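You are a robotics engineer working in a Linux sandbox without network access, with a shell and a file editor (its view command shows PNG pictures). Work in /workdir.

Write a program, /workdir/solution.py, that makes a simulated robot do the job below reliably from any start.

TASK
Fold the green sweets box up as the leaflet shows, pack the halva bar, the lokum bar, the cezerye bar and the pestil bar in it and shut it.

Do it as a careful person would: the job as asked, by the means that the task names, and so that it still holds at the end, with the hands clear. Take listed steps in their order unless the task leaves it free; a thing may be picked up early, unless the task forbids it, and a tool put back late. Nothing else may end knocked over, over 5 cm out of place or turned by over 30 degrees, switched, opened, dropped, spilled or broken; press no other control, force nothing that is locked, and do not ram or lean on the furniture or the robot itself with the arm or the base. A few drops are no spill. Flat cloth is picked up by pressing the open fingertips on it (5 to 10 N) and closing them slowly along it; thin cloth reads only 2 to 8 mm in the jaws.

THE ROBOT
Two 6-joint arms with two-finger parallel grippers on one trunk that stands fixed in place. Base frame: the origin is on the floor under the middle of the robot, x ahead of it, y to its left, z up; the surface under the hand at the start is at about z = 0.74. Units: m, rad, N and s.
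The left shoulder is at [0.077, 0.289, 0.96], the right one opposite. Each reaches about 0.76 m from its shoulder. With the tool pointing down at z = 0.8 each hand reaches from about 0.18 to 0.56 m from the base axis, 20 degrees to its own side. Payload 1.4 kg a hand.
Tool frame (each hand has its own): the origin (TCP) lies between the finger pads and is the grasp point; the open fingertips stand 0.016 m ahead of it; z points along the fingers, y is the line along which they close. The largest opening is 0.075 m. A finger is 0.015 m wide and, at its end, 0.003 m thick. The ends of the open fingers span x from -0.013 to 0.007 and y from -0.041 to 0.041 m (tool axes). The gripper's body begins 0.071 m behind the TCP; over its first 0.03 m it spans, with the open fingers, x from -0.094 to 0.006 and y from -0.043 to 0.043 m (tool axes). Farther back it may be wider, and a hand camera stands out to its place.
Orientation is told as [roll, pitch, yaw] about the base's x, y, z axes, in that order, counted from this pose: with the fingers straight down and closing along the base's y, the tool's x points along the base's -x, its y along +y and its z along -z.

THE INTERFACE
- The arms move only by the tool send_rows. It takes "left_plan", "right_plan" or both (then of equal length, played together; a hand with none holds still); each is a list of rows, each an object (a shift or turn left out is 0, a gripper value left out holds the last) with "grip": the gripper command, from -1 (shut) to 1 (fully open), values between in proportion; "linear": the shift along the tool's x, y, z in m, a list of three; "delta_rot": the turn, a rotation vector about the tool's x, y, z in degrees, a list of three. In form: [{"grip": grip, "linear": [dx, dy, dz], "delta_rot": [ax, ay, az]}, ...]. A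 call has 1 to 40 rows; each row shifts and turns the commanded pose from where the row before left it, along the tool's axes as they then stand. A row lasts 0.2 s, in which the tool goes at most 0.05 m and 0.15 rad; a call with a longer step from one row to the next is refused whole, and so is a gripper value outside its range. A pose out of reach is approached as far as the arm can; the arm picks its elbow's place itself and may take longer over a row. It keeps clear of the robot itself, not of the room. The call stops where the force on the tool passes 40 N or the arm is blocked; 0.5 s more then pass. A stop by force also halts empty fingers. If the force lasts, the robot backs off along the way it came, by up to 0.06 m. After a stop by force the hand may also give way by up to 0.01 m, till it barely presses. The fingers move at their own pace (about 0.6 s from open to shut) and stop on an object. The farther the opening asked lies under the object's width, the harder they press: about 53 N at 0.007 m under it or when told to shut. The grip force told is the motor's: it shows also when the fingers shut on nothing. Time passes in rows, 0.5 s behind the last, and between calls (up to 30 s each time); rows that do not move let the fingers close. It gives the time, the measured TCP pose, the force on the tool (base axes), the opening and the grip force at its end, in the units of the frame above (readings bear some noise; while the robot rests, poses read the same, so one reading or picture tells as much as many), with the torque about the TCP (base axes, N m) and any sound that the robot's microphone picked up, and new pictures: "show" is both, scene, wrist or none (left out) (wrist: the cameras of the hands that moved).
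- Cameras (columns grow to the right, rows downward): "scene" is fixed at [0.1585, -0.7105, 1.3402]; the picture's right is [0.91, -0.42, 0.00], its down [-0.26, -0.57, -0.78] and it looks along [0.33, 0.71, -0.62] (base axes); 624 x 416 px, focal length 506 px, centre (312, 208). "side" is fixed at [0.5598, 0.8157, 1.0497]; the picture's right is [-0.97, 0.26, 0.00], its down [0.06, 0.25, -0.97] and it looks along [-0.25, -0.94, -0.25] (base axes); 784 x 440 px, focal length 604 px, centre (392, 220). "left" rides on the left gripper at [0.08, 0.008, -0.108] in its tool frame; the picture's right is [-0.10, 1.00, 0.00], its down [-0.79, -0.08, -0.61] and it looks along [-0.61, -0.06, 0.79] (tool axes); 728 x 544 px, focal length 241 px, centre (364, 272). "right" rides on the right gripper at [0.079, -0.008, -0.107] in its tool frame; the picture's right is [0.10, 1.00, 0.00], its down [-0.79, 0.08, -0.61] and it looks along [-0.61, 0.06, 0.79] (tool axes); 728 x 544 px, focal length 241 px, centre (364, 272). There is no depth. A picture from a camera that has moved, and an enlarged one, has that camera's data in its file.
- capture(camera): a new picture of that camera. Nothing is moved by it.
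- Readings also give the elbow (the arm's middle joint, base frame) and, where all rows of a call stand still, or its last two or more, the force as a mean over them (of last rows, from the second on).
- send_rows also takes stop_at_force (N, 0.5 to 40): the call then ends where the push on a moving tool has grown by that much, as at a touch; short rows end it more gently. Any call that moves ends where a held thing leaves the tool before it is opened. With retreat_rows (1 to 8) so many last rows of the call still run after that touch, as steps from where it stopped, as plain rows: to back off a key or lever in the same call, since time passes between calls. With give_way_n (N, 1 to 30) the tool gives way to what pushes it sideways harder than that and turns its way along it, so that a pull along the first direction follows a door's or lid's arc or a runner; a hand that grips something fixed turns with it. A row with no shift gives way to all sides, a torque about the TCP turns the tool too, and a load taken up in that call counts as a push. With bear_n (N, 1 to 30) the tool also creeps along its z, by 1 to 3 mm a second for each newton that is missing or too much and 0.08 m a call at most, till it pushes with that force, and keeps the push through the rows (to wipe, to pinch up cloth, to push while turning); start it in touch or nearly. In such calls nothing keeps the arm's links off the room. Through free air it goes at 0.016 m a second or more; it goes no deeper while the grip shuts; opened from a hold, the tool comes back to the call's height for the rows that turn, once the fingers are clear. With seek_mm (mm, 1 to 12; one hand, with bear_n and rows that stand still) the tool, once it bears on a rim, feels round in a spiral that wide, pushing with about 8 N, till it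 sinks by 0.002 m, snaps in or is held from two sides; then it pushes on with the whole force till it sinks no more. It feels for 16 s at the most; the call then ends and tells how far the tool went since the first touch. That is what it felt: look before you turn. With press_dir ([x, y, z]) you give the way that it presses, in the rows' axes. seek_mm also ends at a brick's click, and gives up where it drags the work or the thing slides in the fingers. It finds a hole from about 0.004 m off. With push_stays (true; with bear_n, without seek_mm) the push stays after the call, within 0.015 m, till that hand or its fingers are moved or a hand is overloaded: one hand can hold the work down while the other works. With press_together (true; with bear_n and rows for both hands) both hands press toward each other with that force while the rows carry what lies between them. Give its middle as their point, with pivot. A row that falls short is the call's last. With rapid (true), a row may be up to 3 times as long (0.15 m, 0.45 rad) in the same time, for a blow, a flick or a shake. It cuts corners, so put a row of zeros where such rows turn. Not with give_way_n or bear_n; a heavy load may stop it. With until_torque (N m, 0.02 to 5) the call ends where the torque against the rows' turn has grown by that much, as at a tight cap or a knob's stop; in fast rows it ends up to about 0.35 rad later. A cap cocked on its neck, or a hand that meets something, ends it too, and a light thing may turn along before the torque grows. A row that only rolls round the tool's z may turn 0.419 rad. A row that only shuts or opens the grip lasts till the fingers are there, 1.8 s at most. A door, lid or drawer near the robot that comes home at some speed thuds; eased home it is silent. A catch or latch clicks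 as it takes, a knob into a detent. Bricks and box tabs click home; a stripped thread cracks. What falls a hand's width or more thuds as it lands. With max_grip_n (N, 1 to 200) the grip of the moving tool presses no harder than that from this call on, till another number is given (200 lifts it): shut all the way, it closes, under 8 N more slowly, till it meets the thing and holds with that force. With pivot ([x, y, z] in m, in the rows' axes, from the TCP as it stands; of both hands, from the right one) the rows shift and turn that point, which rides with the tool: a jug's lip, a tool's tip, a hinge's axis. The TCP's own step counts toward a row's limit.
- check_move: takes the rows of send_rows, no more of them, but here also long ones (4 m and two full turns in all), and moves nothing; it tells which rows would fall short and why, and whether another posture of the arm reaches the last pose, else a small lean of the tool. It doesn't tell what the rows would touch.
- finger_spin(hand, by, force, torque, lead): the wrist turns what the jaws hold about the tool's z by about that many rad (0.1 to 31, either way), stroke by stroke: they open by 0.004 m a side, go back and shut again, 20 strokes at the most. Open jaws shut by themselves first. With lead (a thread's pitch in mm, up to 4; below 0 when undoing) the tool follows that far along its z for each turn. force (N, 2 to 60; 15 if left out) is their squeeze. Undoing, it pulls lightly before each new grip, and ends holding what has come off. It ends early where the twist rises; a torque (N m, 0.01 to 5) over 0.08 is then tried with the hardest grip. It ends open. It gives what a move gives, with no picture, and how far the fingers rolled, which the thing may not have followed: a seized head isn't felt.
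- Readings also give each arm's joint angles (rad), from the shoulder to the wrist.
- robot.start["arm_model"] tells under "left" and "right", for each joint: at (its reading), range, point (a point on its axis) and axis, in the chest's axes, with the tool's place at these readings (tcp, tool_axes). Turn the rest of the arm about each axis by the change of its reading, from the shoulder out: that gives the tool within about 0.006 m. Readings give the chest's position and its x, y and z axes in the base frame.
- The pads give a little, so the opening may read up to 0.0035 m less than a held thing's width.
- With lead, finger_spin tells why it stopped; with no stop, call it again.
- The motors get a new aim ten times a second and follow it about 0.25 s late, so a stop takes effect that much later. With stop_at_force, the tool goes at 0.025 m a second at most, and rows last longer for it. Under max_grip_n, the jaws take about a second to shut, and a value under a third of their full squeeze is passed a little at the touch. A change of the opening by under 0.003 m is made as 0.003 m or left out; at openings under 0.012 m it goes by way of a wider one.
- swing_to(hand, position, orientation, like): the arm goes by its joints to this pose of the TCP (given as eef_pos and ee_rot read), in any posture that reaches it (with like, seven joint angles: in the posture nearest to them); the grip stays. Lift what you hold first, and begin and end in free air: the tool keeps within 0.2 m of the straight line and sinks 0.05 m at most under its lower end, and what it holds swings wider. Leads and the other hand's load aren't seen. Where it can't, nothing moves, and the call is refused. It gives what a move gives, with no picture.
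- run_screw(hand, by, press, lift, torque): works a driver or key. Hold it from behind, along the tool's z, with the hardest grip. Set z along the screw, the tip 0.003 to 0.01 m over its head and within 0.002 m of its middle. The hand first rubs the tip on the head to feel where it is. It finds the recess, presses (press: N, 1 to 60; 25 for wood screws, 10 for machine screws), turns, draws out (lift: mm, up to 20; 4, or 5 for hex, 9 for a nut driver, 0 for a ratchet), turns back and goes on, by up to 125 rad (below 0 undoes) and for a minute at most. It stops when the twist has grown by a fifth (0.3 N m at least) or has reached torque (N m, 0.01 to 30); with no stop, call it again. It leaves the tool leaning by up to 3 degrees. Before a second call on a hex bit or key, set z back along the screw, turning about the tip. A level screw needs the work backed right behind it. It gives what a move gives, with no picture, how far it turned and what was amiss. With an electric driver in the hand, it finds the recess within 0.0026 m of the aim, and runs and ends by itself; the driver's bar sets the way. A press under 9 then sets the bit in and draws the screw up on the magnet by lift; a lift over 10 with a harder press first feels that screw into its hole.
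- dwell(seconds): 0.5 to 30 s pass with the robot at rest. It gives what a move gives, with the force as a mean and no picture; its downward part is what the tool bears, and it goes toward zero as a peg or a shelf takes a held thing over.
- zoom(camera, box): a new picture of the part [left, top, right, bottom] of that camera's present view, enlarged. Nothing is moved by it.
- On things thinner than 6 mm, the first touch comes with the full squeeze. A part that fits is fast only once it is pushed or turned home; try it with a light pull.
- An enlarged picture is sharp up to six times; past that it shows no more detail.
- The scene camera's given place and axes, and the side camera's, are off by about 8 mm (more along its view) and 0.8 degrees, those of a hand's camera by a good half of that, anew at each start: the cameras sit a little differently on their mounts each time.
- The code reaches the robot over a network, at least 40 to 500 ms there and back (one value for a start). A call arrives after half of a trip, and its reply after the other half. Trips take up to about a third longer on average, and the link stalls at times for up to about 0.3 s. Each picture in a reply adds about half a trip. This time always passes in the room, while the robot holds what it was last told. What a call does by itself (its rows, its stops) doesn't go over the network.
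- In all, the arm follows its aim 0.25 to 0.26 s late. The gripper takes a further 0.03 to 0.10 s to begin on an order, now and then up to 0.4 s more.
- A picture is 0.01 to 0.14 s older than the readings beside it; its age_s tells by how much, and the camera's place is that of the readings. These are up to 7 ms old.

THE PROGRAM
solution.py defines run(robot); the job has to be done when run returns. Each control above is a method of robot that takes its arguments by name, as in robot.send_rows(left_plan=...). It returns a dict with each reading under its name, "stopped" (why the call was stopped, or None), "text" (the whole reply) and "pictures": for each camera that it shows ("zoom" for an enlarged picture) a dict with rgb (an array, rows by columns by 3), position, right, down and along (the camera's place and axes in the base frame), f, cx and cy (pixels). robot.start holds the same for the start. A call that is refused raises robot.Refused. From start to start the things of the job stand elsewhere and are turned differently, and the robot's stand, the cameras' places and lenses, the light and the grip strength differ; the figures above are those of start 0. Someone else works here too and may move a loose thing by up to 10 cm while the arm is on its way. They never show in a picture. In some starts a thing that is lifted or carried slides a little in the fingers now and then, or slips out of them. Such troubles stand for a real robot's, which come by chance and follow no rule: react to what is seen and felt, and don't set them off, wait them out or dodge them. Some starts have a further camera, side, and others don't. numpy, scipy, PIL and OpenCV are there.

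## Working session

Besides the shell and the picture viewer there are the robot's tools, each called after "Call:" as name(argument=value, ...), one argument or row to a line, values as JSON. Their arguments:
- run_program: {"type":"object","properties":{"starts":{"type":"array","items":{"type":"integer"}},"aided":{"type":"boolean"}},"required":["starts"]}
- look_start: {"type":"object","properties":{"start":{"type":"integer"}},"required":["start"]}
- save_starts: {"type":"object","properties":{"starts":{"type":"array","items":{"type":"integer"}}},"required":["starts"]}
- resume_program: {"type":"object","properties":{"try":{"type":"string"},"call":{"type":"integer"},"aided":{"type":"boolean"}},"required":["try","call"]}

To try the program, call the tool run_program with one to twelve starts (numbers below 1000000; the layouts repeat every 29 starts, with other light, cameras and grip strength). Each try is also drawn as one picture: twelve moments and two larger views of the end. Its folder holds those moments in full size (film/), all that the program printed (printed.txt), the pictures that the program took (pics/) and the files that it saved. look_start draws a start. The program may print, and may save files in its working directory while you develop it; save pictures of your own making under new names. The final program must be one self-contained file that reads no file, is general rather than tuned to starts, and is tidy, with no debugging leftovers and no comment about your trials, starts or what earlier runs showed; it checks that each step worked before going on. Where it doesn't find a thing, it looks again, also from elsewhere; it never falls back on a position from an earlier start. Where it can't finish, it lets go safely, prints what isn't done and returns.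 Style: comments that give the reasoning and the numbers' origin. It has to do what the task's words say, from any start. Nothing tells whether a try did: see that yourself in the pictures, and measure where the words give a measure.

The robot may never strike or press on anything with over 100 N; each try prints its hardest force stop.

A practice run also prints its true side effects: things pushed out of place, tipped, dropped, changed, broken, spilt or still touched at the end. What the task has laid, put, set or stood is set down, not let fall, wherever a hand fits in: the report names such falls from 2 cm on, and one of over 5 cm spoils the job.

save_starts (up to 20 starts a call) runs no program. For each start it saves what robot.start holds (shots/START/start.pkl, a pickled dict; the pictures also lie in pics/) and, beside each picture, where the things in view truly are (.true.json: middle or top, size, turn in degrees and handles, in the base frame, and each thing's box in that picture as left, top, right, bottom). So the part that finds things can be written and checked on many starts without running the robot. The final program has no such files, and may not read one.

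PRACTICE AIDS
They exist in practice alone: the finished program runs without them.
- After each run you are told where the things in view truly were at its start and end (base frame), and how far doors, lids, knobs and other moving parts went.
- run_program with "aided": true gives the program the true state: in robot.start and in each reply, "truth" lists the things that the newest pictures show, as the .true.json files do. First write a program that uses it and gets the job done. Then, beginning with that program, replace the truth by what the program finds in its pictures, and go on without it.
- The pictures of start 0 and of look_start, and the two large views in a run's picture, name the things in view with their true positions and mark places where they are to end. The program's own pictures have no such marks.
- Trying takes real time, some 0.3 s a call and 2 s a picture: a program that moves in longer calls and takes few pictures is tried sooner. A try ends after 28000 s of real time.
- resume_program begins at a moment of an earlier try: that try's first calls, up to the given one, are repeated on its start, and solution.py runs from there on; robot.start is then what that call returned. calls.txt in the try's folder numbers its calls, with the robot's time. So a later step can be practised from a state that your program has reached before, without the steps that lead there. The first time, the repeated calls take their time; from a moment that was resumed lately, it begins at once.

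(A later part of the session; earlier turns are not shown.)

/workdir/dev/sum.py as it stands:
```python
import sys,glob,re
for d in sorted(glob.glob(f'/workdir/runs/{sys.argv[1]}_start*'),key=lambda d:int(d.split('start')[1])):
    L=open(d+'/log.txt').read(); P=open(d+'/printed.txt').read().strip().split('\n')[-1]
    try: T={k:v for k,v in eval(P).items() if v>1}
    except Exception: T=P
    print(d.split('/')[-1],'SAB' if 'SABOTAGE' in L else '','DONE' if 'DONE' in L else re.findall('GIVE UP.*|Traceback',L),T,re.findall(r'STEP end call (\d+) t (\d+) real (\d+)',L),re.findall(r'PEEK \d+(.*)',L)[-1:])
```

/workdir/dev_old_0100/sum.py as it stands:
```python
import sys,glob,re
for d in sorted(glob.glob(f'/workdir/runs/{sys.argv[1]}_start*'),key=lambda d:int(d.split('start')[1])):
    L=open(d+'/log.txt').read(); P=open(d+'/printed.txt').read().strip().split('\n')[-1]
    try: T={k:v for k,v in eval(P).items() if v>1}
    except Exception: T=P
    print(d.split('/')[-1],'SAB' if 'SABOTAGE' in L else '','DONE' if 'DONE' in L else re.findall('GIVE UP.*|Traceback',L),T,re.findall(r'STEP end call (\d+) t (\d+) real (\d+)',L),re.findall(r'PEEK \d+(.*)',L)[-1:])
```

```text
truly, at the end (base frame, m): green sweets box middle [0.307, 0.112, 0.741], turned -150.0 degrees; green sweets box inside top [0.308, 0.11, 0.743], turned -150.0 degrees; cezerye bar middle [0.296, 0.096, 0.752], turned 121.0 degrees; green sweets box wall top middle [0.275, 0.166, 0.787], turned to 90.0 degrees (shut 90.0, open 0.0); green sweets box front wall middle [0.273, 0.169, 0.764], turned to 89.3 degrees (shut 90.0, open 0.0); green sweets box inner wall middle [0.277, 0.163, 0.764], turned to 89.1 degrees (shut 90.0, open 0.0); green sweets box lid flap middle [0.279, 0.159, 0.763], turned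 to 84.5 degrees (shut 90.0, open 0.0); green sweets box left side middle [0.391, 0.16, 0.764], turned to 89.7 degrees (shut 90.0, open 0.0); green sweets box left lid wing middle [0.388, 0.153, 0.767], turned to 94.1 degrees (shut 90.0, open 0.0); green sweets box lid middle [0.311, 0.105, 0.784], turned to 95.1 degrees (shut 90.0, open 0.0); green sweets box left back ear middle [0.401, 0.093, 0.764], turned to 89.4 degrees (shut 90.0, open 0.0); green sweets box right lid wing middle [0.23, 0.061, 0.767], turned to 89.4 degrees (shut 90.0, open 0.0); green sweets box right side middle [0.224, 0.063, 0.764], turned to 89.7 degrees (shut 90.0, open 0.0); green sweets box back wall middle [0.342, 0.053, 0.764], turned to 87.4 degrees (shut 90.0, open 0.0); green sweets box right back ear middle [0.278, 0.021, 0.764], turned to 89.7 degrees (shut 90.0, open 0.0); leaflet middle [0.661, -0.062, 0.873], turned -94.0 degrees
truly, parts that move: green sweets box right back ear turns from 90 (shut) to 0 (open) degrees: 0 at the start, -16.3 to 164.1 on the way, 89.7 at the end; green sweets box right lid wing turns from 90 (shut) to 0 (open) degrees: 0 at the start, 0 to 162.9 on the way, 89.4 at the end; green sweets box back wall turns from 90 (shut) to 0 (open) degrees: -0 at the start, -0.5 to 90.6 on the way, 87.4 at the end; green sweets box right side turns from 90 (shut) to 0 (open) degrees: 0 at the start, 0 to 140.5 on the way, 89.7 at the end; green sweets box lid turns from 90 (shut) to 0 (open) degrees: -0 at the start, -0.1 to 95.1 on the way, 95.1 at the end; green sweets box inner wall turns from 90 (shut) to 0 (open) degrees: 0 at the start, -0.1 to 124.6 on the way, 89.1 at the end; green sweets box wall top turns from 90 (shut) to 0 (open) degrees: -0 at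 the start, -0.8 to 91.1 on the way, 90 at the end; green sweets box front wall turns from 90 (shut) to 0 (open) degrees: -0 at the start, -0.1 to 91.8 on the way, 89.3 at the end
{'side- edge': 1, 'side-': 1, 'side+ edge': 1, 'side+': 1, 'fear+': 2, 'fear-': 1, 'bear+': 1, 'bear-': 1, 'side- upright': 1, 'inner edge': 3, 'side+ upright': 2, 'front': 1, 'roll': 8, 'flap edge': 1, 'flap': 1, 'wing+ edge': 1, 'wing+': 2, 'wing- edge': 1, 'wing-': 2, 'halva': 1, 'lokum': 1, 'cezerye': 1, 'pestil': 2, 'lift': 1, 'raise': 1, 'shut': 1}

start 111: the program ran to its end; ended at 2299 s after 1536 calls; force stops 1, the hardest at 40 N; side effects: gb lokum is still touched; picture: runs/101_start111/film.png
truly, at the start (base frame, m): green sweets box middle [0.412, -0.051, 0.741], turned -15.0 degrees; halva bar middle [0.478, 0.307, 0.749], turned -2.0 degrees; green sweets box inside top [0.412, -0.049, 0.743], turned -15.0 degrees; lokum bar middle [0.28, 0.181, 0.749], turned 53.0 degrees; cezerye bar middle [0.381, -0.36, 0.749], turned -2.0 degrees; pestil bar middle [0.526, -0.306, 0.749], turned -121.0 degrees; green sweets box inner wall middle [0.375, -0.186, 0.741], turned to 0.0 degrees (shut 90.0, open 0.0); green sweets box wall top middle [0.382, -0.162, 0.741], turned to -0.0 degrees (shut 90.0, open 0.0); green sweets box front wall middle [0.388, -0.137, 0.741], turned to -0.0 degrees (shut 90.0, open 0.0); green sweets box left front ear middle [0.273, -0.108, 0.741], turned to -0.0 degrees (shut 90.0, open 0.0); green sweets box right front ear middle [0.503, -0.171, 0.741], turned to -0.0 degrees (shut 90.0, open 0.0); green sweets box left side middle [0.297, -0.019, 0.741], turned to 0.0 degrees (shut 90.0, open 0.0); green sweets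 box left back ear middle [0.321, 0.066, 0.741], turned to 0.0 degrees (shut 90.0, open 0.0); green sweets box right side middle [0.527, -0.082, 0.741], turned to 0.0 degrees (shut 90.0, open 0.0); green sweets box left lid wing middle [0.354, 0.148, 0.741], turned to 0.0 degrees (shut 90.0, open 0.0); green sweets box back wall middle [0.436, 0.035, 0.741], turned to -0.0 degrees (shut 90.0, open 0.0)
truly, at the end (base frame, m): green sweets box middle [0.393, -0.002, 0.741], turned -35.0 degrees; halva bar middle [0.44, -0.034, 0.752], turned 55.0 degrees; green sweets box inside top [0.394, 0.0, 0.743], turned -35.0 degrees; lokum bar middle [0.109, -0.038, 0.149], turned -131.0 degrees; cezerye bar middle [0.381, -0.36, 0.749], turned -2.0 degrees; pestil bar middle [0.526, -0.306, 0.749], turned -121.0 degrees; green sweets box left lid wing middle [0.421, 0.195, 0.758], turned to 91.7 degrees (shut 90.0, open 0.0); green sweets box left back ear middle [0.372, 0.091, 0.764], turned to 90.9 degrees (shut 90.0, open 0.0); green sweets box right front ear middle [0.412, -0.093, 0.764], turned to 89.6 degrees (shut 90.0, open 0.0); green sweets box wall top middle [0.357, -0.053, 0.786], turned to 93.1 degrees (shut 90.0, open 0.0); green sweets box left side middle [0.315, 0.054, 0.764], turned to 90.3 degrees (shut 90.0, open 0.0); green sweets box lid flap middle [0.533, 0.195, 0.758], turned to 68.7 degrees (shut 90.0, open 0.0); green sweets box front wall middle [0.355, -0.056, 0.764], turned to 89.4 degrees (shut 90.0, open 0.0); green sweets box inner wall middle [0.359, -0.05, 0.764], turned to 86.0 degrees (shut 90.0, open 0.0); green sweets box lid middle [0.494, 0.14, 0.742], turned to -0.0 degrees (shut 90.0, open 0.0); green sweets box back wall middle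 [0.445, 0.071, 0.742], turned to 0.0 degrees (shut 90.0, open 0.0)
truly, parts that move: green sweets box inner wall turns from 90 (shut) to 0 (open) degrees: 0 at the start, 0 to 108.9 on the way, 86 at the end; green sweets box wall top turns from 90 (shut) to 0 (open) degrees: -0 at the start, -0 to 98.1 on the way, 93.1 at the end; green sweets box front wall turns from 90 (shut) to 0 (open) degrees: -0 at the start, -0.1 to 91 on the way, 89.4 at the end; green sweets box left front ear turns from 90 (shut) to 0 (open) degrees: -0 at the start, -30.7 to 159.7 on the way, 89.6 at the end; green sweets box right front ear turns from 90 (shut) to 0 (open) degrees: -0 at the start, -41.6 to 154.8 on the way, 89.6 at the end; green sweets box left side turns from 90 (shut) to 0 (open) degrees: 0 at the start, 0 to 144.3 on the way, 90.3 at the end; green sweets box left back ear turns from 90 (shut) to 0 (open) degrees: 0 at the start, -30.6 to 164.9 on the way, 90.9 at the end; green sweets box right side turns from 90 (shut) to 0 (open) degrees: 0 at the start, 0 to 147.5 on the way, 89.6 at the end
{'side- edge': 1, 'side-': 3, 'side+ edge': 3, 'side+': 1, 'fear+': 1, 'fear-': 3, 'bear+': 2, 'bear-': 1, 'side+ upright': 1, 'side- upright': 1, 'inner edge': 1, 'front': 3, 'curl': 1, 'roll': 2, 'flap edge': 4, 'flap': 1, 'wing+ edge': 1, 'wing+': 1, 'wing- edge': 1, 'wing-': 2, 'halva': 2, 'lokum': 8}

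start 112: the program ran to its end; ended at 2995 s after 1958 calls; force stops 0; side effects: none; picture: runs/101_start112/film.png
truly, at the start (base frame, m): green sweets box middle [0.417, -0.028, 0.741], turned 2.0 degrees; halva bar middle [0.299, 0.36, 0.749], turned 133.0 degrees; green sweets box inside top [0.417, -0.026, 0.743], turned 2.0 degrees; lokum bar middle [0.394, 0.46, 0.749], turned -14.0 degrees; cezerye bar middle [0.318, -0.236, 0.749], turned -159.0 degrees; pestil bar middle [0.51, -0.257, 0.749], turned 19.0 degrees; green sweets box left side middle [0.298, -0.033, 0.741], turned to 0.0 degrees (shut 90.0, open 0.0); green sweets box left front ear middle [0.301, -0.124, 0.741], turned to -0.0 degrees (shut 90.0, open 0.0); green sweets box front wall middle [0.42, -0.117, 0.741], turned to -0.0 degrees (shut 90.0, open 0.0); green sweets box left lid wing middle [0.301, 0.144, 0.741], turned to 0.0 degrees (shut 90.0, open 0.0); green sweets box wall top middle [0.421, -0.143, 0.741], turned to -0.0 degrees (shut 90.0, open 0.0); green sweets box inner wall middle [0.422, -0.169, 0.741], turned to 0.0 degrees (shut 90.0, open 0.0); green sweets box left back ear middle [0.294, 0.056, 0.741], turned to 0.0 degrees (shut 90.0, open 0.0); green sweets box lid middle [0.41, 0.145, 0.741], turned to -0.0 degrees (shut 90.0, open 0.0); green sweets box back wall middle [0.413, 0.061, 0.741], turned to -0.0 degrees (shut 90.0, open 0.0); green sweets box lid flap middle [0.407, 0.225, 0.741], turned to 0.0 degrees (shut 90.0, open 0.0)
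truly, at the end (base frame, m): green sweets box middle [0.379, -0.152, 0.741], turned -11.0 degrees; halva bar middle [0.444, -0.164, 0.752], turned 78.0 degrees; green sweets box inside top [0.38, -0.15, 0.743], turned -11.0 degrees; lokum bar middle [0.403, -0.154, 0.752], turned -100.0 degrees; cezerye bar middle [0.359, -0.151, 0.752], turned -102.0 degrees; pestil bar middle [0.311, -0.14, 0.752], turned 77.0 degrees; green sweets box wall top middle [0.367, -0.214, 0.787], turned to 88.2 degrees (shut 90.0, open 0.0); green sweets box front wall middle [0.366, -0.218, 0.764], turned to 89.3 degrees (shut 90.0, open 0.0); green sweets box inner wall middle [0.368, -0.211, 0.765], turned to 90.9 degrees (shut 90.0, open 0.0); green sweets box right front ear middle [0.434, -0.227, 0.764], turned to 89.6 degrees (shut 90.0, open 0.0); green sweets box left side middle [0.284, -0.133, 0.764], turned to 89.1 degrees (shut 90.0, open 0.0); green sweets box right side middle [0.474, -0.171, 0.764], turned to 89.4 degrees (shut 90.0, open 0.0); green sweets box left lid wing middle [0.304, -0.034, 0.842], turned to 72.9 degrees (shut 90.0, open 0.0); green sweets box left back ear middle [0.322, -0.076, 0.764], turned to 90.2 degrees (shut 90.0, open 0.0); green sweets box lid flap middle [0.402, -0.036, 0.902], turned to 77.5 degrees (shut 90.0, open 0.0); green sweets box lid middle [0.402, -0.039, 0.834], turned to 22.6 degrees (shut 90.0, open 0.0)
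truly, parts that move: green sweets box left side turns from 90 (shut) to 0 (open) degrees: 0 at the start, 0 to 141.2 on the way, 89.1 at the end; green sweets box left front ear turns from 90 (shut) to 0 (open) degrees: -0 at the start, -20.2 to 157.5 on the way, 90.1 at the end; green sweets box front wall turns from 90 (shut) to 0 (open) degrees: -0 at the start, -0.1 to 90.9 on the way, 89.3 at the end; green sweets box left lid wing turns from 90 (shut) to 0 (open) degrees: 0 at the start, 0 to 130.5 on the way, 72.9 at the end; green sweets box wall top turns from 90 (shut) to 0 (open) degrees: -0 at the start, -0 to 93.6 on the way, 88.2 at the end; green sweets box inner wall turns from 90 (shut) to 0 (open) degrees: 0 at the start, -0.3 to 108.5 on the way, 90.9 at the end; green sweets box left back ear turns from 90 (shut) to 0 (open) degrees: 0 at the start, -20.2 to 159.2 on the way, 90.2 at the end; green sweets box lid turns from 90 (shut) to 0 (open) degrees: -0 at the start, -2.6 to 43 on the way, 22.6 at the end
{'side- edge': 1, 'side-': 2, 'side+ edge': 2, 'side+': 1, 'fear+': 1, 'fear-': 1, 'bear+': 1, 'bear-': 1, 'side+ upright': 1, 'side- upright': 1, 'inner edge': 1, 'front': 1, 'roll': 1, 'flap edge': 3, 'flap': 1, 'wing+ edge': 2, 'wing+': 1, 'wing- edge': 1, 'wing-': 6, 'halva': 1, 'lokum': 1, 'cezerye': 1, 'pestil': 1, 'lift': 1, 'raise': 1, 'shut': 8}

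start 113: the program ran to its end; ended at 2830 s after 1628 calls; force stops 3, the hardest at 40 N; side effects: none; picture: runs/101_start113/film.png
truly, at the start (base frame, m): green sweets box middle [0.468, 0.022, 0.741], turned -8.0 degrees; halva bar middle [0.643, 0.425, 0.749], turned 109.0 degrees; green sweets box inside top [0.469, 0.024, 0.743], turned -8.0 degrees; lokum bar middle [0.44, 0.372, 0.749], turned 54.0 degrees; cezerye bar middle [0.331, -0.144, 0.749], turned -78.0 degrees; pestil bar middle [0.614, -0.187, 0.749], turned 35.0 degrees; green sweets box left lid wing middle [0.386, 0.212, 0.741], turned to 0.0 degrees (shut 90.0, open 0.0); green sweets box lid flap middle [0.505, 0.273, 0.741], turned to 0.0 degrees (shut 90.0, open 0.0); green sweets box lid middle [0.493, 0.194, 0.741], turned to -0.0 degrees (shut 90.0, open 0.0); green sweets box left back ear middle [0.363, 0.127, 0.741], turned to 0.0 degrees (shut 90.0, open 0.0); green sweets box back wall middle [0.481, 0.111, 0.741], turned to -0.0 degrees (shut 90.0, open 0.0); green sweets box left side middle [0.35, 0.039, 0.741], turned to 0.0 degrees (shut 90.0, open 0.0); green sweets box right lid wing middle [0.601, 0.181, 0.741], turned to 0.0 degrees (shut 90.0, open 0.0); green sweets box right back ear middle [0.599, 0.093, 0.741], turned to 0.0 degrees (shut 90.0, open 0.0); green sweets box left front ear middle [0.337, -0.051, 0.741], turned to -0.0 degrees (shut 90.0, open 0.0); green sweets box right side middle [0.586, 0.005, 0.741], turned to 0.0 degrees (shut 90.0, open 0.0)
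truly, at the end (base frame, m): green sweets box middle [0.464, 0.057, 0.741], turned 177.0 degrees; cezerye bar middle [0.482, 0.043, 0.752], turned 87.0 degrees; pestil bar middle [0.525, 0.046, 0.752], turned 85.0 degrees; green sweets box wall top middle [0.467, 0.121, 0.787], turned to 89.3 degrees (shut 90.0, open 0.0); green sweets box right side middle [0.367, 0.063, 0.764], turned to 89.7 degrees (shut 90.0, open 0.0); green sweets box front wall middle [0.467, 0.124, 0.764], turned to 89.3 degrees (shut 90.0, open 0.0); green sweets box right lid wing middle [0.372, 0.057, 0.766], turned to 89.7 degrees (shut 90.0, open 0.0); green sweets box inner wall middle [0.467, 0.117, 0.764], turned to 89.7 degrees (shut 90.0, open 0.0); green sweets box lid middle [0.463, 0.05, 0.783], turned to 95.3 degrees (shut 90.0, open 0.0); green sweets box back wall middle [0.46, -0.01, 0.764], turned to 87.7 degrees (shut 90.0, open 0.0); green sweets box left lid wing middle [0.554, 0.047, 0.766], turned to 94.4 degrees (shut 90.0, open 0.0); green sweets box left side middle [0.56, 0.052, 0.764], turned to 89.7 degrees (shut 90.0, open 0.0)
truly, parts that move: green sweets box left lid wing turns from 90 (shut) to 0 (open) degrees: 0 at the start, 0 to 166.4 on the way, 94.4 at the end; green sweets box lid flap turns from 90 (shut) to 0 (open) degrees: 0 at the start, 0 to 131.4 on the way, 84.4 at the end; green sweets box lid turns from 90 (shut) to 0 (open) degrees: -0 at the start, -0.2 to 95.3 on the way, 95.3 at the end; green sweets box left back ear turns from 90 (shut) to 0 (open) degrees: 0 at the start, -25.9 to 160.5 on the way, 89.3 at the end; green sweets box back wall turns from 90 (shut) to 0 (open) degrees: -0 at the start, -0.6 to 90.6 on the way, 87.7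 at the end; green sweets box left side turns from 90 (shut) to 0 (open) degrees: 0 at the start, 0 to 143.2 on the way, 89.7 at the end; green sweets box right lid wing turns from 90 (shut) to 0 (open) degrees: 0 at the start, 0 to 163.8 on the way, 89.7 at the end; green sweets box right back ear turns from 90 (shut) to 0 (open) degrees: 0 at the start, -35.2 to 162.7 on the way, 89.7 at the end
{'side- edge': 1, 'side-': 2, 'side+ edge': 1, 'side+': 2, 'fear+': 2, 'fear-': 2, 'bear+': 1, 'bear-': 2, 'side+ upright': 1, 'side- upright': 1, 'inner edge': 1, 'front': 1, 'roll': 3, 'flap edge': 2, 'flap': 2, 'wing+ edge': 1, 'wing+': 1, 'wing- edge': 1, 'wing-': 3, 'halva': 1, 'lokum': 1, 'cezerye': 1, 'pestil': 1, 'lift': 1, 'raise': 1, 'shut': 3}

start 114: the program ran to its end; ended at 2408 s after 1506 calls; force stops 1, the hardest at 40 N; side effects: none; picture: runs/101_start114/film.png
truly, at the start (base frame, m): green sweets box middle [0.332, 0.013, 0.741], turned 3.0 degrees; halva bar middle [0.384, 0.402, 0.749], turned -8.0 degrees; green sweets box inside top [0.332, 0.015, 0.743], turned 3.0 degrees; lokum bar middle [0.574, 0.344, 0.749], turned -119.0 degrees; cezerye bar middle [0.54, -0.379, 0.749], turned -5.0 degrees; pestil bar middle [0.318, -0.281, 0.749], turned -94.0 degrees; green sweets box wall top middle [0.337, -0.102, 0.741], turned to -0.0 degrees (shut 90.0, open 0.0); green sweets box front wall middle [0.336, -0.076, 0.741], turned to -0.0 degrees (shut 90.0, open 0.0); green sweets box lid middle [0.323, 0.186, 0.741], turned to -0.0 degrees (shut 90.0, open 0.0); green sweets box inner wall middle [0.339, -0.128, 0.741], turned to 0.0 degrees (shut 90.0, open 0.0); green sweets box right lid wing middle [0.432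, 0.194, 0.741], turned to 0.0 degrees (shut 90.0, open 0.0); green sweets box back wall middle [0.327, 0.102, 0.741], turned to -0.0 degrees (shut 90.0, open 0.0); green sweets box lid flap middle [0.319, 0.265, 0.741], turned to 0.0 degrees (shut 90.0, open 0.0); green sweets box left front ear middle [0.217, -0.085, 0.741], turned to -0.0 degrees (shut 90.0, open 0.0); green sweets box right back ear middle [0.446, 0.107, 0.741], turned to 0.0 degrees (shut 90.0, open 0.0); green sweets box left lid wing middle [0.215, 0.183, 0.741], turned to 0.0 degrees (shut 90.0, open 0.0)
truly, at the end (base frame, m): green sweets box middle [0.375, -0.026, 0.741], turned -29.0 degrees; green sweets box inside top [0.376, -0.025, 0.743], turned -29.0 degrees; green sweets box wall top middle [0.344, -0.082, 0.787], turned to 89.3 degrees (shut 90.0, open 0.0); green sweets box right front ear middle [0.404, -0.115, 0.764], turned to 89.6 degrees (shut 90.0, open 0.0); green sweets box front wall middle [0.343, -0.085, 0.764], turned to 89.3 degrees (shut 90.0, open 0.0); green sweets box inner wall middle [0.346, -0.079, 0.764], turned to 89.8 degrees (shut 90.0, open 0.0); green sweets box lid flap middle [0.348, -0.075, 0.767], turned to 86.2 degrees (shut 90.0, open 0.0); green sweets box left lid wing middle [0.297, 0.022, 0.769], turned to 89.8 degrees (shut 90.0, open 0.0); green sweets box left side middle [0.291, 0.02, 0.764], turned to 89.8 degrees (shut 90.0, open 0.0); green sweets box back wall middle [0.408, 0.033, 0.764], turned to 87.2 degrees (shut 90.0, open 0.0); green sweets box right side middle [0.46, -0.073, 0.764], turned to 89.6 degrees (shut 90.0, open 0.0); green sweets box lid middle [0.379, -0.02, 0.786], turned to 93.3 degrees (shut 90.0, open 0.0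); green sweets box right back ear middle [0.468, -0.005, 0.764], turned to 89.4 degrees (shut 90.0, open 0.0)
truly, parts that move: green sweets box wall top turns from 90 (shut) to 0 (open) degrees: -0 at the start, -0 to 91.2 on the way, 89.3 at the end; green sweets box front wall turns from 90 (shut) to 0 (open) degrees: -0 at the start, -0.1 to 91 on the way, 89.3 at the end; green sweets box lid turns from 90 (shut) to 0 (open) degrees: -0 at the start, -0.2 to 93.8 on the way, 93.3 at the end; green sweets box inner wall turns from 90 (shut) to 0 (open) degrees: 0 at the start, -0.1 to 125.6 on the way, 89.8 at the end; green sweets box right lid wing turns from 90 (shut) to 0 (open) degrees: 0 at the start, 0 to 161.7 on the way, 91.4 at the end; green sweets box back wall turns from 90 (shut) to 0 (open) degrees: -0 at the start, -0.6 to 90.6 on the way, 87.2 at the end; green sweets box lid flap turns from 90 (shut) to 0 (open) degrees: 0 at the start, 0 to 132.1 on the way, 86.2 at the end; green sweets box left front ear turns from 90 (shut) to 0 (open) degrees: -0 at the start, -8.9 to 158.1 on the way, 89.6 at the end
{'side+ edge': 1, 'side+': 2, 'side- edge': 1, 'side-': 1, 'fear+': 4, 'fear-': 1, 'bear+': 1, 'bear-': 1, 'side+ upright': 1, 'side- upright': 1, 'inner edge': 1, 'front': 1, 'roll': 4, 'flap edge': 3, 'flap': 1, 'wing+ edge': 1, 'wing+': 2, 'wing- edge': 2, 'wing-': 2, 'halva': 1, 'lokum': 1, 'cezerye': 1, 'pestil': 1, 'lift': 1, 'raise': 1, 'shut': 1}

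start 115: the program ran to its end; ended at 2984 s after 1930 calls; force stops 0; side effects: none; picture: runs/101_start115/film.png
truly, at the start (base frame, m): green sweets box middle [0.499, 0.122, 0.741], turned 3.0 degrees; halva bar middle [0.384, 0.4, 0.749], turned -131.0 degrees; green sweets box inside top [0.499, 0.124, 0.743], turned 3.0 degrees; lokum bar middle [0.67, 0.287, 0.749], turned 0.0 degrees; cezerye bar middle [0.38, -0.232, 0.749], turned 107.0 degrees; pestil bar middle [0.538, -0.199, 0.749], turned -16.0 degrees; green sweets box left back ear middle [0.376, 0.205, 0.741], turned to 0.0 degrees (shut 90.0, open 0.0); green sweets box left lid wing middle [0.382, 0.293, 0.741], turned to 0.0 degrees (shut 90.0, open 0.0); green sweets box left front ear middle [0.385, 0.025, 0.741], turned to -0.0 degrees (shut 90.0, open 0.0); green sweets box left side middle [0.38, 0.116, 0.741], turned to 0.0 degrees (shut 90.0, open 0.0); green sweets box back wall middle [0.495, 0.211, 0.741], turned to -0.0 degrees (shut 90.0, open 0.0); green sweets box lid middle [0.491, 0.295, 0.741], turned to -0.0 degrees (shut 90.0, open 0.0); green sweets box inner wall middle [0.506, -0.018, 0.741], turned to 0.0 degrees (shut 90.0, open 0.0); green sweets box wall top middle [0.505, 0.007, 0.741], turned to -0.0 degrees (shut 90.0, open 0.0); green sweets box front wall middle [0.504, 0.033, 0.741], turned to -0.0 degrees (shut 90.0, open 0.0); green sweets box lid flap middle [0.487, 0.374, 0.741], turned to 0.0 degrees (shut 90.0, open 0.0)
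truly, at the end (base frame, m): green sweets box middle [0.432, 0.055, 0.741], turned -99.0 degrees; halva bar middle [0.443, 0.081, 0.752], turned 166.0 degrees; green sweets box inside top [0.434, 0.055, 0.743], turned -99.0 degrees; lokum bar middle [0.452, 0.044, 0.752], turned 170.0 degrees; cezerye bar middle [0.409, 0.0, 0.752], turned 166.0 degrees; pestil bar middle [0.453, 0.126, 0.752], turned 166.0 degrees; green sweets box left front ear middle [0.381, 0.133, 0.765], turned to 89.6 degrees (shut 90.0, open 0.0); green sweets box left side middle [0.448, 0.151, 0.764], turned to 88.9 degrees (shut 90.0, open 0.0); green sweets box wall top middle [0.37, 0.065, 0.787], turned to 79.8 degrees (shut 90.0, open 0.0); green sweets box left lid wing middle [0.534, 0.146, 0.82], turned to 25.2 degrees (shut 90.0, open 0.0); green sweets box front wall middle [0.366, 0.066, 0.764], turned to 89.5 degrees (shut 90.0, open 0.0); green sweets box inner wall middle [0.373, 0.065, 0.766], turned to 99.2 degrees (shut 90.0, open 0.0); green sweets box lid flap middle [0.492, 0.045, 0.879], turned to 73.1 degrees (shut 90.0, open 0.0); green sweets box left back ear middle [0.508, 0.115, 0.764], turned to 85.5 degrees (shut 90.0, open 0.0); green sweets box right side middle [0.416, -0.041, 0.764], turned to 88.9 degrees (shut 90.0, open 0.0); green sweets box right lid wing middle [0.492, -0.048, 0.818], turned to 92.4 degrees (shut 90.0, open 0.0)
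truly, parts that move: green sweets box left back ear turns from 90 (shut) to 0 (open) degrees: 0 at the start, -15.5 to 152.5 on the way, 85.5 at the end; green sweets box left lid wing turns from 90 (shut) to 0 (open) degrees: 0 at the start, 0 to 133 on the way, 25.2 at the end; green sweets box left front ear turns from 90 (shut) to 0 (open) degrees: -0 at the start, -15.5 to 155.9 on the way, 89.6 at the end; green sweets box left side turns from 90 (shut) to 0 (open) degrees: 0 at the start, 0 to 138.6 on the way, 88.9 at the end; green sweets box back wall turns from 90 (shut) to 0 (open) degrees: -0 at the start, -0.5 to 90.9 on the way, 20.4 at the end; green sweets box lid turns from 90 (shut) to 0 (open) degrees: -0 at the start, -4.9 to 135.6 on the way, 80.9 at the end; green sweets box inner wall turns from 90 (shut) to 0 (open) degrees: 0 at the start, -0.1 to 126.5 on the way, 99.2 at the end; green sweets box wall top turns from 90 (shut) to 0 (open) degrees: -0 at the start, -0 to 90.7 on the way, 79.8 at the end
{'side- edge': 1, 'side-': 2, 'side+ edge': 1, 'side+': 1, 'fear+': 1, 'fear-': 4, 'bear+': 1, 'bear-': 1, 'side+ upright': 1, 'side- upright': 1, 'inner edge': 2, 'front': 1, 'roll': 1, 'flap edge': 1, 'flap': 2, 'wing+ edge': 1, 'wing+': 2, 'wing- edge': 1, 'wing-': 8, 'halva': 1, 'lokum': 1, 'cezerye': 1, 'pestil': 1, 'lift': 3, 'raise': 1, 'shut': 2}

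start 116: the program ran to its end; ended at 1870 s after 1217 calls; force stops 0; side effects: none; picture: runs/101_start116/film.png
truly, at the start (base frame, m): green sweets box middle [0.334, -0.073, 0.741], turned 21.0 degrees; halva bar middle [0.301, 0.329, 0.749], turned 162.0 degrees; green sweets box inside top [0.333, -0.072, 0.743], turned 21.0 degrees; lokum bar middle [0.517, 0.267, 0.749], turned -113.0 degrees; cezerye bar middle [0.25, -0.306, 0.749], turned 104.0 degrees; pestil bar middle [0.412, -0.285, 0.749], turned 25.0 degrees; green sweets box lid middle [0.272, 0.089, 0.741], turned to -0.0 degrees (shut 90.0, open 0.0); green sweets box right lid wing middle [0.373, 0.13, 0.741], turned to 0.0 degrees (shut 90.0, open 0.0); green sweets box back wall middle [0.302, 0.01, 0.741], turned to -0.0 degrees (shut 90.0, open 0.0); green sweets box right back ear middle [0.413, 0.052, 0.741], turned to 0.0 degrees (shut 90.0, open 0.0); green sweets box lid flap middle [0.244, 0.163, 0.741], turned to 0.0 degrees (shut 90.0, open 0.0); green sweets box front wall middle [0.365, -0.157, 0.741], turned to -0.0 degrees (shut 90.0, open 0.0); green sweets box left front ear middle [0.255, -0.201, 0.741], turned to -0.0 degrees (shut 90.0, open 0.0); green sweets box left side middle [0.222, -0.116, 0.741], turned to 0.0 degrees (shut 90.0, open 0.0); green sweets box wall top middle [0.374, -0.181, 0.741], turned to -0.0 degrees (shut 90.0, open 0.0); green sweets box left lid wing middle [0.17, 0.053, 0.741], turned to 0.0 degrees (shut 90.0, open 0.0)
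truly, at the end (base frame, m): green sweets box middle [0.383, -0.025, 0.741], turned -15.0 degrees; green sweets box inside top [0.383, -0.023, 0.743], turned -15.0 degrees; pestil bar middle [0.328, -0.005, 0.752], turned 75.0 degrees; green sweets box wall top middle [0.366, -0.087, 0.787], turned to 90.3 degrees (shut 90.0, open 0.0); green sweets box front wall middle [0.366, -0.09, 0.764], turned to 89.3 degrees (shut 90.0, open 0.0); green sweets box inner wall middle [0.367, -0.083, 0.764], turned to 88.8 degrees (shut 90.0, open 0.0); green sweets box lid flap middle [0.369, -0.078, 0.762], turned to 84.1 degrees (shut 90.0, open 0.0); green sweets box left back ear middle [0.33, 0.054, 0.764], turned to 89.4 degrees (shut 90.0, open 0.0); green sweets box right front ear middle [0.432, -0.104, 0.764], turned to 89.6 degrees (shut 90.0, open 0.0); green sweets box back wall middle [0.4, 0.04, 0.764], turned to 87.4 degrees (shut 90.0, open 0.0); green sweets box left lid wing middle [0.295, 0.004, 0.766], turned to 89.5 degrees (shut 90.0, open 0.0); green sweets box lid middle [0.384, -0.018, 0.783], turned to 95.5 degrees (shut 90.0, open 0.0); green sweets box left side middle [0.289, 0.0, 0.764], turned to 89.7 degrees (shut 90.0, open 0.0); green sweets box right side middle [0.476, -0.05, 0.764], turned to 89.7 degrees (shut 90.0, open 0.0); green sweets box right back ear middle [0.468, 0.018, 0.764], turned to 89.4 degrees (shut 90.0, open 0.0); leaflet middle [0.689, -0.125, 0.873], turned -83.0 degrees
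truly, parts that move: green sweets box lid turns from 90 (shut) to 0 (open) degrees: -0 at the start, -0.6 to 95.5 on the way, 95.5 at the end; green sweets box right lid wing turns from 90 (shut) to 0 (open) degrees: 0 at the start, 0 to 167 on the way, 91.5 at the end; green sweets box back wall turns from 90 (shut) to 0 (open) degrees: -0 at the start, -0.5 to 90.6 on the way, 87.4 at the end; green sweets box right back ear turns from 90 (shut) to 0 (open) degrees: 0 at the start, -43.8 to 158.2 on the way, 89.4 at the end; green sweets box lid flap turns from 90 (shut) to 0 (open) degrees: 0 at the start, 0 to 131.5 on the way, 84.1 at the end; green sweets box front wall turns from 90 (shut) to 0 (open) degrees: -0 at the start, -0.4 to 90.6 on the way, 89.3 at the end; green sweets box left front ear turns from 90 (shut) to 0 (open) degrees: -0 at the start, -12.8 to 154.1 on the way, 90 at the end; green sweets box left side turns from 90 (shut) to 0 (open) degrees: 0 at the start, 0 to 138.5 on the way, 89.7 at the end
{'side+ edge': 1, 'side+': 2, 'side- edge': 1, 'side-': 2, 'fear+': 1, 'fear-': 1, 'bear+': 1, 'bear-': 1, 'side+ upright': 1, 'side- upright': 1, 'inner edge': 1, 'front': 1, 'roll': 1, 'flap edge': 2, 'flap': 1, 'wing+ edge': 1, 'wing+': 1, 'wing- edge': 1, 'wing-': 2, 'halva': 1, 'lokum': 1, 'cezerye': 1, 'pestil': 1, 'lift': 1, 'raise': 1, 'shut': 1}

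start 117: the program ran to its end; ended at 3786 s after 2343 calls; force stops 0; side effects: none; picture: runs/101_start117/film.png
truly, at the start (base frame, m): green sweets box middle [0.416, 0.061, 0.741], turned 19.0 degrees; halva bar middle [0.291, 0.396, 0.749], turned 41.0 degrees; green sweets box inside top [0.416, 0.062, 0.743], turned 19.0 degrees; lokum bar middle [0.604, 0.426, 0.749], turned -43.0 degrees; cezerye bar middle [0.277, -0.187, 0.749], turned -6.0 degrees; pestil bar middle [0.441, -0.275, 0.749], turned -46.0 degrees; green sweets box left side middle [0.303, 0.023, 0.741], turned to 0.0 degrees (shut 90.0, open 0.0); green sweets box left front ear middle [0.332, -0.064, 0.741], turned to -0.0 degrees (shut 90.0, open 0.0); green sweets box left back ear middle [0.275, 0.107, 0.741], turned to 0.0 degrees (shut 90.0, open 0.0); green sweets box left lid wing middle [0.257, 0.193, 0.741], turned to 0.0 degrees (shut 90.0, open 0.0); green sweets box lid middle [0.361, 0.225, 0.741], turned to -0.0 degrees (shut 90.0, open 0.0); green sweets box back wall middle [0.388, 0.145, 0.741], turned to -0.0 degrees (shut 90.0, open 0.0); green sweets box front wall middle [0.445, -0.024, 0.741], turned to -0.0 degrees (shut 90.0, open 0.0); green sweets box wall top middle [0.453, -0.048, 0.741], turned to -0.0 degrees (shut 90.0, open 0.0); green sweets box inner wall middle [0.461, -0.072, 0.741], turned to 0.0 degrees (shut 90.0, open 0.0); green sweets box lid flap middle [0.336, 0.3, 0.741], turned to 0.0 degrees (shut 90.0, open 0.0)
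truly, at the end (base frame, m): green sweets box middle [0.348, -0.195, 0.741], turned -28.0 degrees; halva bar middle [0.421, -0.216, 0.752], turned -112.0 degrees; green sweets box inside top [0.349, -0.194, 0.743], turned -28.0 degrees; lokum bar middle [0.375, -0.189, 0.752], turned -117.0 degrees; cezerye bar middle [0.342, -0.175, 0.752], turned 62.0 degrees; pestil bar middle [0.302, -0.155, 0.752], turned 61.0 degrees; green sweets box wall top middle [0.318, -0.251, 0.787], turned to 84.4 degrees (shut 90.0, open 0.0); green sweets box front wall middle [0.316, -0.254, 0.764], turned to 89.4 degrees (shut 90.0, open 0.0); green sweets box inner wall middle [0.32, -0.248, 0.765], turned to 94.7 degrees (shut 90.0, open 0.0); green sweets box right front ear middle [0.378, -0.284, 0.764], turned to 89.6 degrees (shut 90.0, open 0.0); green sweets box left front ear middle [0.258, -0.218, 0.765], turned to 89.9 degrees (shut 90.0, open 0.0); green sweets box right side middle [0.433, -0.241, 0.764], turned to 89.1 degrees (shut 90.0, open 0.0); green sweets box left side middle [0.263, -0.149, 0.764], turned to 88.8 degrees (shut 90.0, open 0.0); green sweets box lid flap middle [0.405, -0.09, 0.904], turned to 68.7 degrees (shut 90.0, open 0.0); green sweets box right lid wing middle [0.476, -0.151, 0.842], turned to 90.2 degrees (shut 90.0, open 0.0); green sweets box lid middle [0.403, -0.094, 0.834], turned to 22.8 degrees (shut 90.0, open 0.0)
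truly, parts that move: green sweets box left side turns from 90 (shut) to 0 (open) degrees: 0 at the start, 0 to 136 on the way, 88.8 at the end; green sweets box left front ear turns from 90 (shut) to 0 (open) degrees: -0 at the start, -11.4 to 162 on the way, 89.9 at the end; green sweets box left back ear turns from 90 (shut) to 0 (open) degrees: 0 at the start, -11.4 to 162.1 on the way, 93.1 at the end; green sweets box left lid wing turns from 90 (shut) to 0 (open) degrees: 0 at the start, 0 to 141.5 on the way, 70.6 at the end; green sweets box lid turns from 90 (shut) to 0 (open) degrees: -0 at the start, -2.7 to 43.1 on the way, 22.8 at the end; green sweets box back wall turns from 90 (shut) to 0 (open) degrees: -0 at the start, -0.9 to 91.2 on the way, 49.5 at the end; green sweets box front wall turns from 90 (shut) to 0 (open) degrees: -0 at the start, -0.1 to 96.2 on the way, 89.4 at the end; green sweets box wall top turns from 90 (shut) to 0 (open) degrees: -0 at the start, -0 to 93.3 on the way, 84.4 at the end
{'side- edge': 1, 'side-': 2, 'side+ edge': 1, 'side+': 1, 'fear+': 2, 'fear-': 1, 'bear+': 1, 'bear-': 1, 'side+ upright': 2, 'side- upright': 4, 'inner edge': 1, 'front': 1, 'curl': 2, 'roll': 5, 'flap edge': 1, 'flap': 1, 'wing+ edge': 2, 'wing+': 1, 'wing- edge': 1, 'wing-': 7, 'halva': 2, 'lokum': 1, 'cezerye': 1, 'pestil': 1, 'lift': 1, 'raise': 1, 'shut': 8}

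start 118: the program ran to its end; ended at 1917 s after 1223 calls; force stops 0; side effects: none; picture: runs/101_start118/film.png
truly, at the start (base frame, m): green sweets box middle [0.333, -0.114, 0.741], turned -28.0 degrees; halva bar middle [0.206, 0.254, 0.749], turned 67.0 degrees; green sweets box inside top [0.333, -0.112, 0.743], turned -28.0 degrees; lokum bar middle [0.515, 0.259, 0.749], turned 33.0 degrees; cezerye bar middle [0.504, -0.294, 0.749], turned -96.0 degrees; pestil bar middle [0.396, -0.453, 0.749], turned -65.0 degrees; green sweets box wall top middle [0.279, -0.215, 0.741], turned to -0.0 degrees (shut 90.0, open 0.0); green sweets box front wall middle [0.291, -0.193, 0.741], turned to -0.0 degrees (shut 90.0, open 0.0); green sweets box inner wall middle [0.267, -0.238, 0.741], turned to 0.0 degrees (shut 90.0, open 0.0); green sweets box right front ear middle [0.395, -0.251, 0.741], turned to -0.0 degrees (shut 90.0, open 0.0); green sweets box right side middle [0.438, -0.17, 0.741], turned to 0.0 degrees (shut 90.0, open 0.0); green sweets box left lid wing middle [0.319, 0.093, 0.741], turned to 0.0 degrees (shut 90.0, open 0.0); green sweets box left back ear middle [0.269, 0.02, 0.741], turned to 0.0 degrees (shut 90.0, open 0.0); green sweets box left front ear middle [0.184, -0.139, 0.741], turned to -0.0 degrees (shut 90.0, open 0.0); green sweets box left side middle [0.228, -0.058, 0.741], turned to 0.0 degrees (shut 90.0, open 0.0); green sweets box back wall middle [0.375, -0.035, 0.741], turned to -0.0 degrees (shut 90.0, open 0.0)
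truly, at the end (base frame, m): green sweets box middle [0.45, 0.061, 0.741], turned 8.0 degrees; green sweets box inside top [0.449, 0.063, 0.743], turned 8.0 degrees; cezerye bar middle [0.507, 0.076, 0.752], turned 99.0 degrees; green sweets box left back ear middle [0.37, 0.114, 0.764], turned to 89.4 degrees (shut 90.0, open 0.0); green sweets box back wall middle [0.44, 0.128, 0.764], turned to 87.4 degrees (shut 90.0, open 0.0); green sweets box left lid wing middle [0.358, 0.053, 0.767], turned to 90.2 degrees (shut 90.0, open 0.0); green sweets box lid middle [0.449, 0.068, 0.784], turned to 95.1 degrees (shut 90.0, open 0.0); green sweets box left side middle [0.354, 0.047, 0.764], turned to 89.7 degrees (shut 90.0, open 0.0); green sweets box right back ear middle [0.511, 0.134, 0.764], turned to 89.4 degrees (shut 90.0, open 0.0); green sweets box right lid wing middle [0.54, 0.079, 0.767], turned to 91.4 degrees (shut 90.0, open 0.0); green sweets box right side middle [0.545, 0.075, 0.764], turned to 89.7 degrees (shut 90.0, open 0.0); green sweets box wall top middle [0.459, -0.002, 0.786], turned to 90.8 degrees (shut 90.0, open 0.0); green sweets box lid flap middle [0.457, 0.006, 0.763], turned to 84.4 degrees (shut 90.0, open 0.0); green sweets box inner wall middle [0.458, 0.002, 0.764], turned to 88.3 degrees (shut 90.0, open 0.0); green sweets box front wall middle [0.459, -0.005, 0.764], turned to 89.3 degrees (shut 90.0, open 0.0); green sweets box right front ear middle [0.526, 0.008, 0.764], turned to 89.6 degrees (shut 90.0, open 0.0)
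truly, parts that move: green sweets box wall top turns from 90 (shut) to 0 (open) degrees: -0 at the start, -0 to 93.1 on the way, 90.8 at the end; green sweets box front wall turns from 90 (shut) to 0 (open) degrees: -0 at the start, -0.1 to 90.7 on the way, 89.3 at the end; green sweets box inner wall turns from 90 (shut) to 0 (open) degrees: 0 at the start, 0 to 124 on the way, 88.3 at the end; green sweets box right front ear turns from 90 (shut) to 0 (open) degrees: -0 at the start, -15.8 to 156.1 on the way, 89.6 at the end; green sweets box right side turns from 90 (shut) to 0 (open) degrees: 0 at the start, 0 to 138.8 on the way, 89.7 at the end; green sweets box left lid wing turns from 90 (shut) to 0 (open) degrees: 0 at the start, 0 to 164.1 on the way, 90.2 at the end; green sweets box left back ear turns from 90 (shut) to 0 (open) degrees: 0 at the start, -17.5 to 154.6 on the way, 89.4 at the end; green sweets box left front ear turns from 90 (shut) to 0 (open) degrees: -0 at the start, -17.5 to 154.2 on the way, 89.6 at the end
{'side+ edge': 1, 'side+': 1, 'side- edge': 1, 'side-': 2, 'fear+': 1, 'fear-': 1, 'bear+': 1, 'bear-': 1, 'side+ upright': 1, 'side- upright': 1, 'inner edge': 1, 'front': 1, 'roll': 1, 'flap edge': 1, 'flap': 3, 'wing+ edge': 1, 'wing+': 1, 'wing- edge': 1, 'wing-': 1, 'halva': 2, 'lokum': 1, 'cezerye': 1, 'pestil': 1, 'lift': 1, 'raise': 1, 'shut': 1}

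start 119: the program ran to its end; ended at 3998 s after 2033 calls; force stops 0; side effects: none; picture: runs/101_start119/film.png
truly, at the start (base frame, m): green sweets box middle [0.29, 0.01, 0.741], turned 22.0 degrees; halva bar middle [0.227, 0.35, 0.749], turned 7.0 degrees; green sweets box inside top [0.289, 0.011, 0.743], turned 22.0 degrees; lokum bar middle [0.401, 0.345, 0.749], turned 165.0 degrees; cezerye bar middle [0.194, -0.262, 0.749], turned 146.0 degrees; pestil bar middle [0.43, -0.252, 0.749], turned -24.0 degrees; green sweets box front wall middle [0.324, -0.073, 0.741], turned to -0.0 degrees (shut 90.0, open 0.0); green sweets box right lid wing middle [0.324, 0.214, 0.741], turned to 0.0 degrees (shut 90.0, open 0.0); green sweets box wall top middle [0.334, -0.097, 0.741], turned to -0.0 degrees (shut 90.0, open 0.0); green sweets box inner wall middle [0.343, -0.12, 0.741], turned to -0.0 degrees (shut 90.0, open 0.0); green sweets box right back ear middle [0.366, 0.137, 0.741], turned to 0.0 degrees (shut 90.0, open 0.0); green sweets box left front ear middle [0.214, -0.12, 0.741], turned to -0.0 degrees (shut 90.0, open 0.0); green sweets box lid middle [0.224, 0.17, 0.741], turned to -0.0 degrees (shut 90.0, open 0.0); green sweets box right front ear middle [0.435, -0.03, 0.741], turned to -0.0 degrees (shut 90.0, open 0.0); green sweets box back wall middle [0.256, 0.093, 0.741], turned to -0.0 degrees (shut 90.0, open 0.0); green sweets box left side middle [0.18, -0.035, 0.741], turned to 0.0 degrees (shut 90.0, open 0.0)
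truly, at the end (base frame, m): green sweets box middle [0.394, -0.157, 0.741], turned -11.0 degrees; halva bar middle [0.456, -0.157, 0.752], turned 83.0 degrees; green sweets box inside top [0.395, -0.156, 0.743], turned -11.0 degrees; lokum bar middle [0.416, -0.145, 0.752], turned 79.0 degrees; cezerye bar middle [0.38, -0.138, 0.752], turned -102.0 degrees; pestil bar middle [0.338, -0.133, 0.752], turned 76.0 degrees; green sweets box wall top middle [0.382, -0.22, 0.787], turned to 79.3 degrees (shut 90.0, open 0.0); green sweets box front wall middle [0.381, -0.223, 0.764], turned to 89.5 degrees (shut 90.0, open 0.0); green sweets box inner wall middle [0.383, -0.216, 0.766], turned to 99.7 degrees (shut 90.0, open 0.0); green sweets box left side middle [0.299, -0.138, 0.764], turned to 88.5 degrees (shut 90.0, open 0.0); green sweets box right front ear middle [0.449, -0.233, 0.764], turned to 89.6 degrees (shut 90.0, open 0.0); green sweets box left lid wing middle [0.319, -0.039, 0.842], turned to 72.2 degrees (shut 90.0, open 0.0); green sweets box left back ear middle [0.336, -0.082, 0.765], turned to 93.2 degrees (shut 90.0, open 0.0); green sweets box lid flap middle [0.418, -0.041, 0.902], turned to 76.2 degrees (shut 90.0, open 0.0); green sweets box right side middle [0.489, -0.176, 0.764], turned to 89.0 degrees (shut 90.0, open 0.0); green sweets box lid middle [0.417, -0.044, 0.834], turned to 22.7 degrees (shut 90.0, open 0.0)
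truly, parts that move: green sweets box front wall turns from 90 (shut) to 0 (open) degrees: -0 at the start, -0.1 to 91.3 on the way, 89.5 at the end; green sweets box right lid wing turns from 90 (shut) to 0 (open) degrees: 0 at the start, 0 to 165.1 on the way, 89.1 at the end; green sweets box wall top turns from 90 (shut) to 0 (open) degrees: -0 at the start, -0 to 92.9 on the way, 79.3 at the end; green sweets box inner wall turns from 90 (shut) to 0 (open) degrees: -0 at the start, -0 to 124.2 on the way, 99.7 at the end; green sweets box right back ear turns from 90 (shut) to 0 (open) degrees: 0 at the start, -39.8 to 162.5 on the way, 94.9 at the end; green sweets box left front ear turns from 90 (shut) to 0 (open) degrees: -0 at the start, -13.9 to 154 on the way, 89.9 at the end; green sweets box lid turns from 90 (shut) to 0 (open) degrees: -0 at the start, -0.2 to 43.2 on the way, 22.7 at the end; green sweets box right front ear turns from 90 (shut) to 0 (open) degrees: -0 at the start, -39.8 to 159.5 on the way, 89.6 at the end
{'side+ edge': 1, 'side+': 1, 'side- edge': 1, 'side-': 2, 'fear+': 1, 'fear-': 1, 'bear+': 1, 'bear-': 1, 'side+ upright': 1, 'side- upright': 1, 'inner edge': 1, 'front': 1, 'curl': 1, 'roll': 1, 'flap edge': 2, 'flap': 1, 'wing+ edge': 1, 'wing+': 2, 'wing- edge': 1, 'wing-': 6, 'halva': 1, 'lokum': 1, 'cezerye': 2, 'pestil': 1, 'lift': 1, 'raise': 1, 'shut': 8}
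```

```bash
cd /workdir; python3 dev/sum.py 101 | cut -c1-330; grep -H SABOT runs/101_*/log.txt | sed 's/runs\/101_//; s/\/log.txt//' | tr '\n' ' '
```

```text
101_start108 SAB ['GIVE UP the step "roll" has failed again and again'] {'side+ edge': 2, 'side+': 2, 'side-': 2, 'fear-': 2, 'inner edge': 2, 'roll': 8} [('1159', '1664', '2773')] [' top 17 inner 78 back 0 lid -0 flap 0 side- 83 wing- 0 0']
101_start109 SAB ['GIVE UP the step "wing-" has failed again and again'] {'side-': 2, 'bear+': 3, 'wing+ edge': 2, 'wing+': 2, 'wing- edge': 2, 'wing-': 8, 'halva': 2, 'pestil': 2} [('1452', '2294', '3805')] [' front 89 top 90 back 14 lid -2 flap 69 wing+ 90 wing- 57 0']
101_start110  DONE {'fear+': 2, 'inner edge': 3, 'side+ upright': 2, 'roll': 8, 'wing+': 2, 'wing-': 2, 'pestil': 2} [('1660', '2815', '4301')] [' front 89 top 90 inner 89 back 87 lid 95 flap 84 side+ 90 wing+ 89 side- 90 wing- 94 0']
101_start111 SAB ['GIVE UP the step "lokum" has failed again and again'] {'side-': 3, 'side+ edge': 3, 'fear-': 3, 'bear+': 2, 'front': 3, 'roll': 2, 'flap edge': 4, 'wing-': 2, 'halva': 2, 'lokum': 8} [('1534', '2299', '3661')] [' front 89 top 93 inner 86 back 0 lid -0 flap 69 side- 90 wing- 92 0']
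101_start112 SAB ['GIVE UP the step "shut" has failed again and again'] {'side-': 2, 'side+ edge': 2, 'flap edge': 3, 'wing+ edge': 2, 'wing-': 6, 'shut': 8} [('1956', '2995', '4977')] [' front 89 top 88 inner 91 lid 23 flap 78 side+ 89 side- 89 wing- 73 0']
101_start113 SAB DONE {'side-': 2, 'side+': 2, 'fear+': 2, 'fear-': 2, 'bear-': 2, 'roll': 3, 'flap edge': 2, 'flap': 2, 'wing-': 3, 'shut': 3} [('1626', '2829', '4561')] [' front 89 top 89 inner 90 back 88 lid 95 side+ 90 wing+ 90 side- 90 wing- 94 0']
101_start114  DONE {'side+': 2, 'fear+': 4, 'roll': 4, 'flap edge': 3, 'wing+': 2, 'wing- edge': 2, 'wing-': 2} [('1504', '2407', '3725')] [' front 89 top 89 inner 90 back 87 lid 93 flap 86 side+ 90 side- 90 wing- 90 0']
101_start115 SAB ['GIVE UP the step "wing-" has failed again and again'] {'side-': 2, 'fear-': 4, 'inner edge': 2, 'flap': 2, 'wing+': 2, 'wing-': 8, 'lift': 3, 'shut': 2} [('1928', '2984', '4797')] [' front 90 top 80 inner 99 flap 73 side+ 89 wing+ 92 side- 89 wing- 25 0']
101_start116  DONE {'side+': 2, 'side-': 2, 'flap edge': 2, 'wing-': 2} [('1215', '1870', '2944')] [' front 89 top 90 inner 89 back 87 lid 96 flap 84 side+ 90 side- 90 wing- 90 0']
101_start117 SAB ['GIVE UP real time'] {'side-': 2, 'fear+': 2, 'side+ upright': 2, 'side- upright': 4, 'curl': 2, 'roll': 5, 'wing+ edge': 2, 'wing-': 7, 'halva': 2, 'shut': 8} [('2341', '3785', '6167')] [' front 89 top 84 inner 95 lid 23 flap 69 side+ 89 wing+ 90 side- 89 0']
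101_start118  DONE {'side-': 2, 'flap': 3, 'halva': 2} [('1221', '1917', '3048')] [' front 89 top 91 inner 88 back 87 lid 95 flap 84 side+ 90 wing+ 91 side- 90 wing- 90 0']
101_start119 SAB ['GIVE UP the step "shut" has failed again and again'] {'side-': 2, 'flap edge': 2, 'wing+': 2, 'wing-': 6, 'cezerye': 2, 'shut': 8} [('2031', '3997', '6201')] [' front 90 top 79 inner 100 lid 23 flap 76 side+ 89 side- 88 wing- 72 0']
start108:SABOTAGE wing start109:SABOTAGE wing start111:SABOTAGE tuck start112:SABOTAGE wing start113:SABOTAGE tuck start115:SABOTAGE wing start117:SABOTAGE wing start119:SABOTAGE wing 
```

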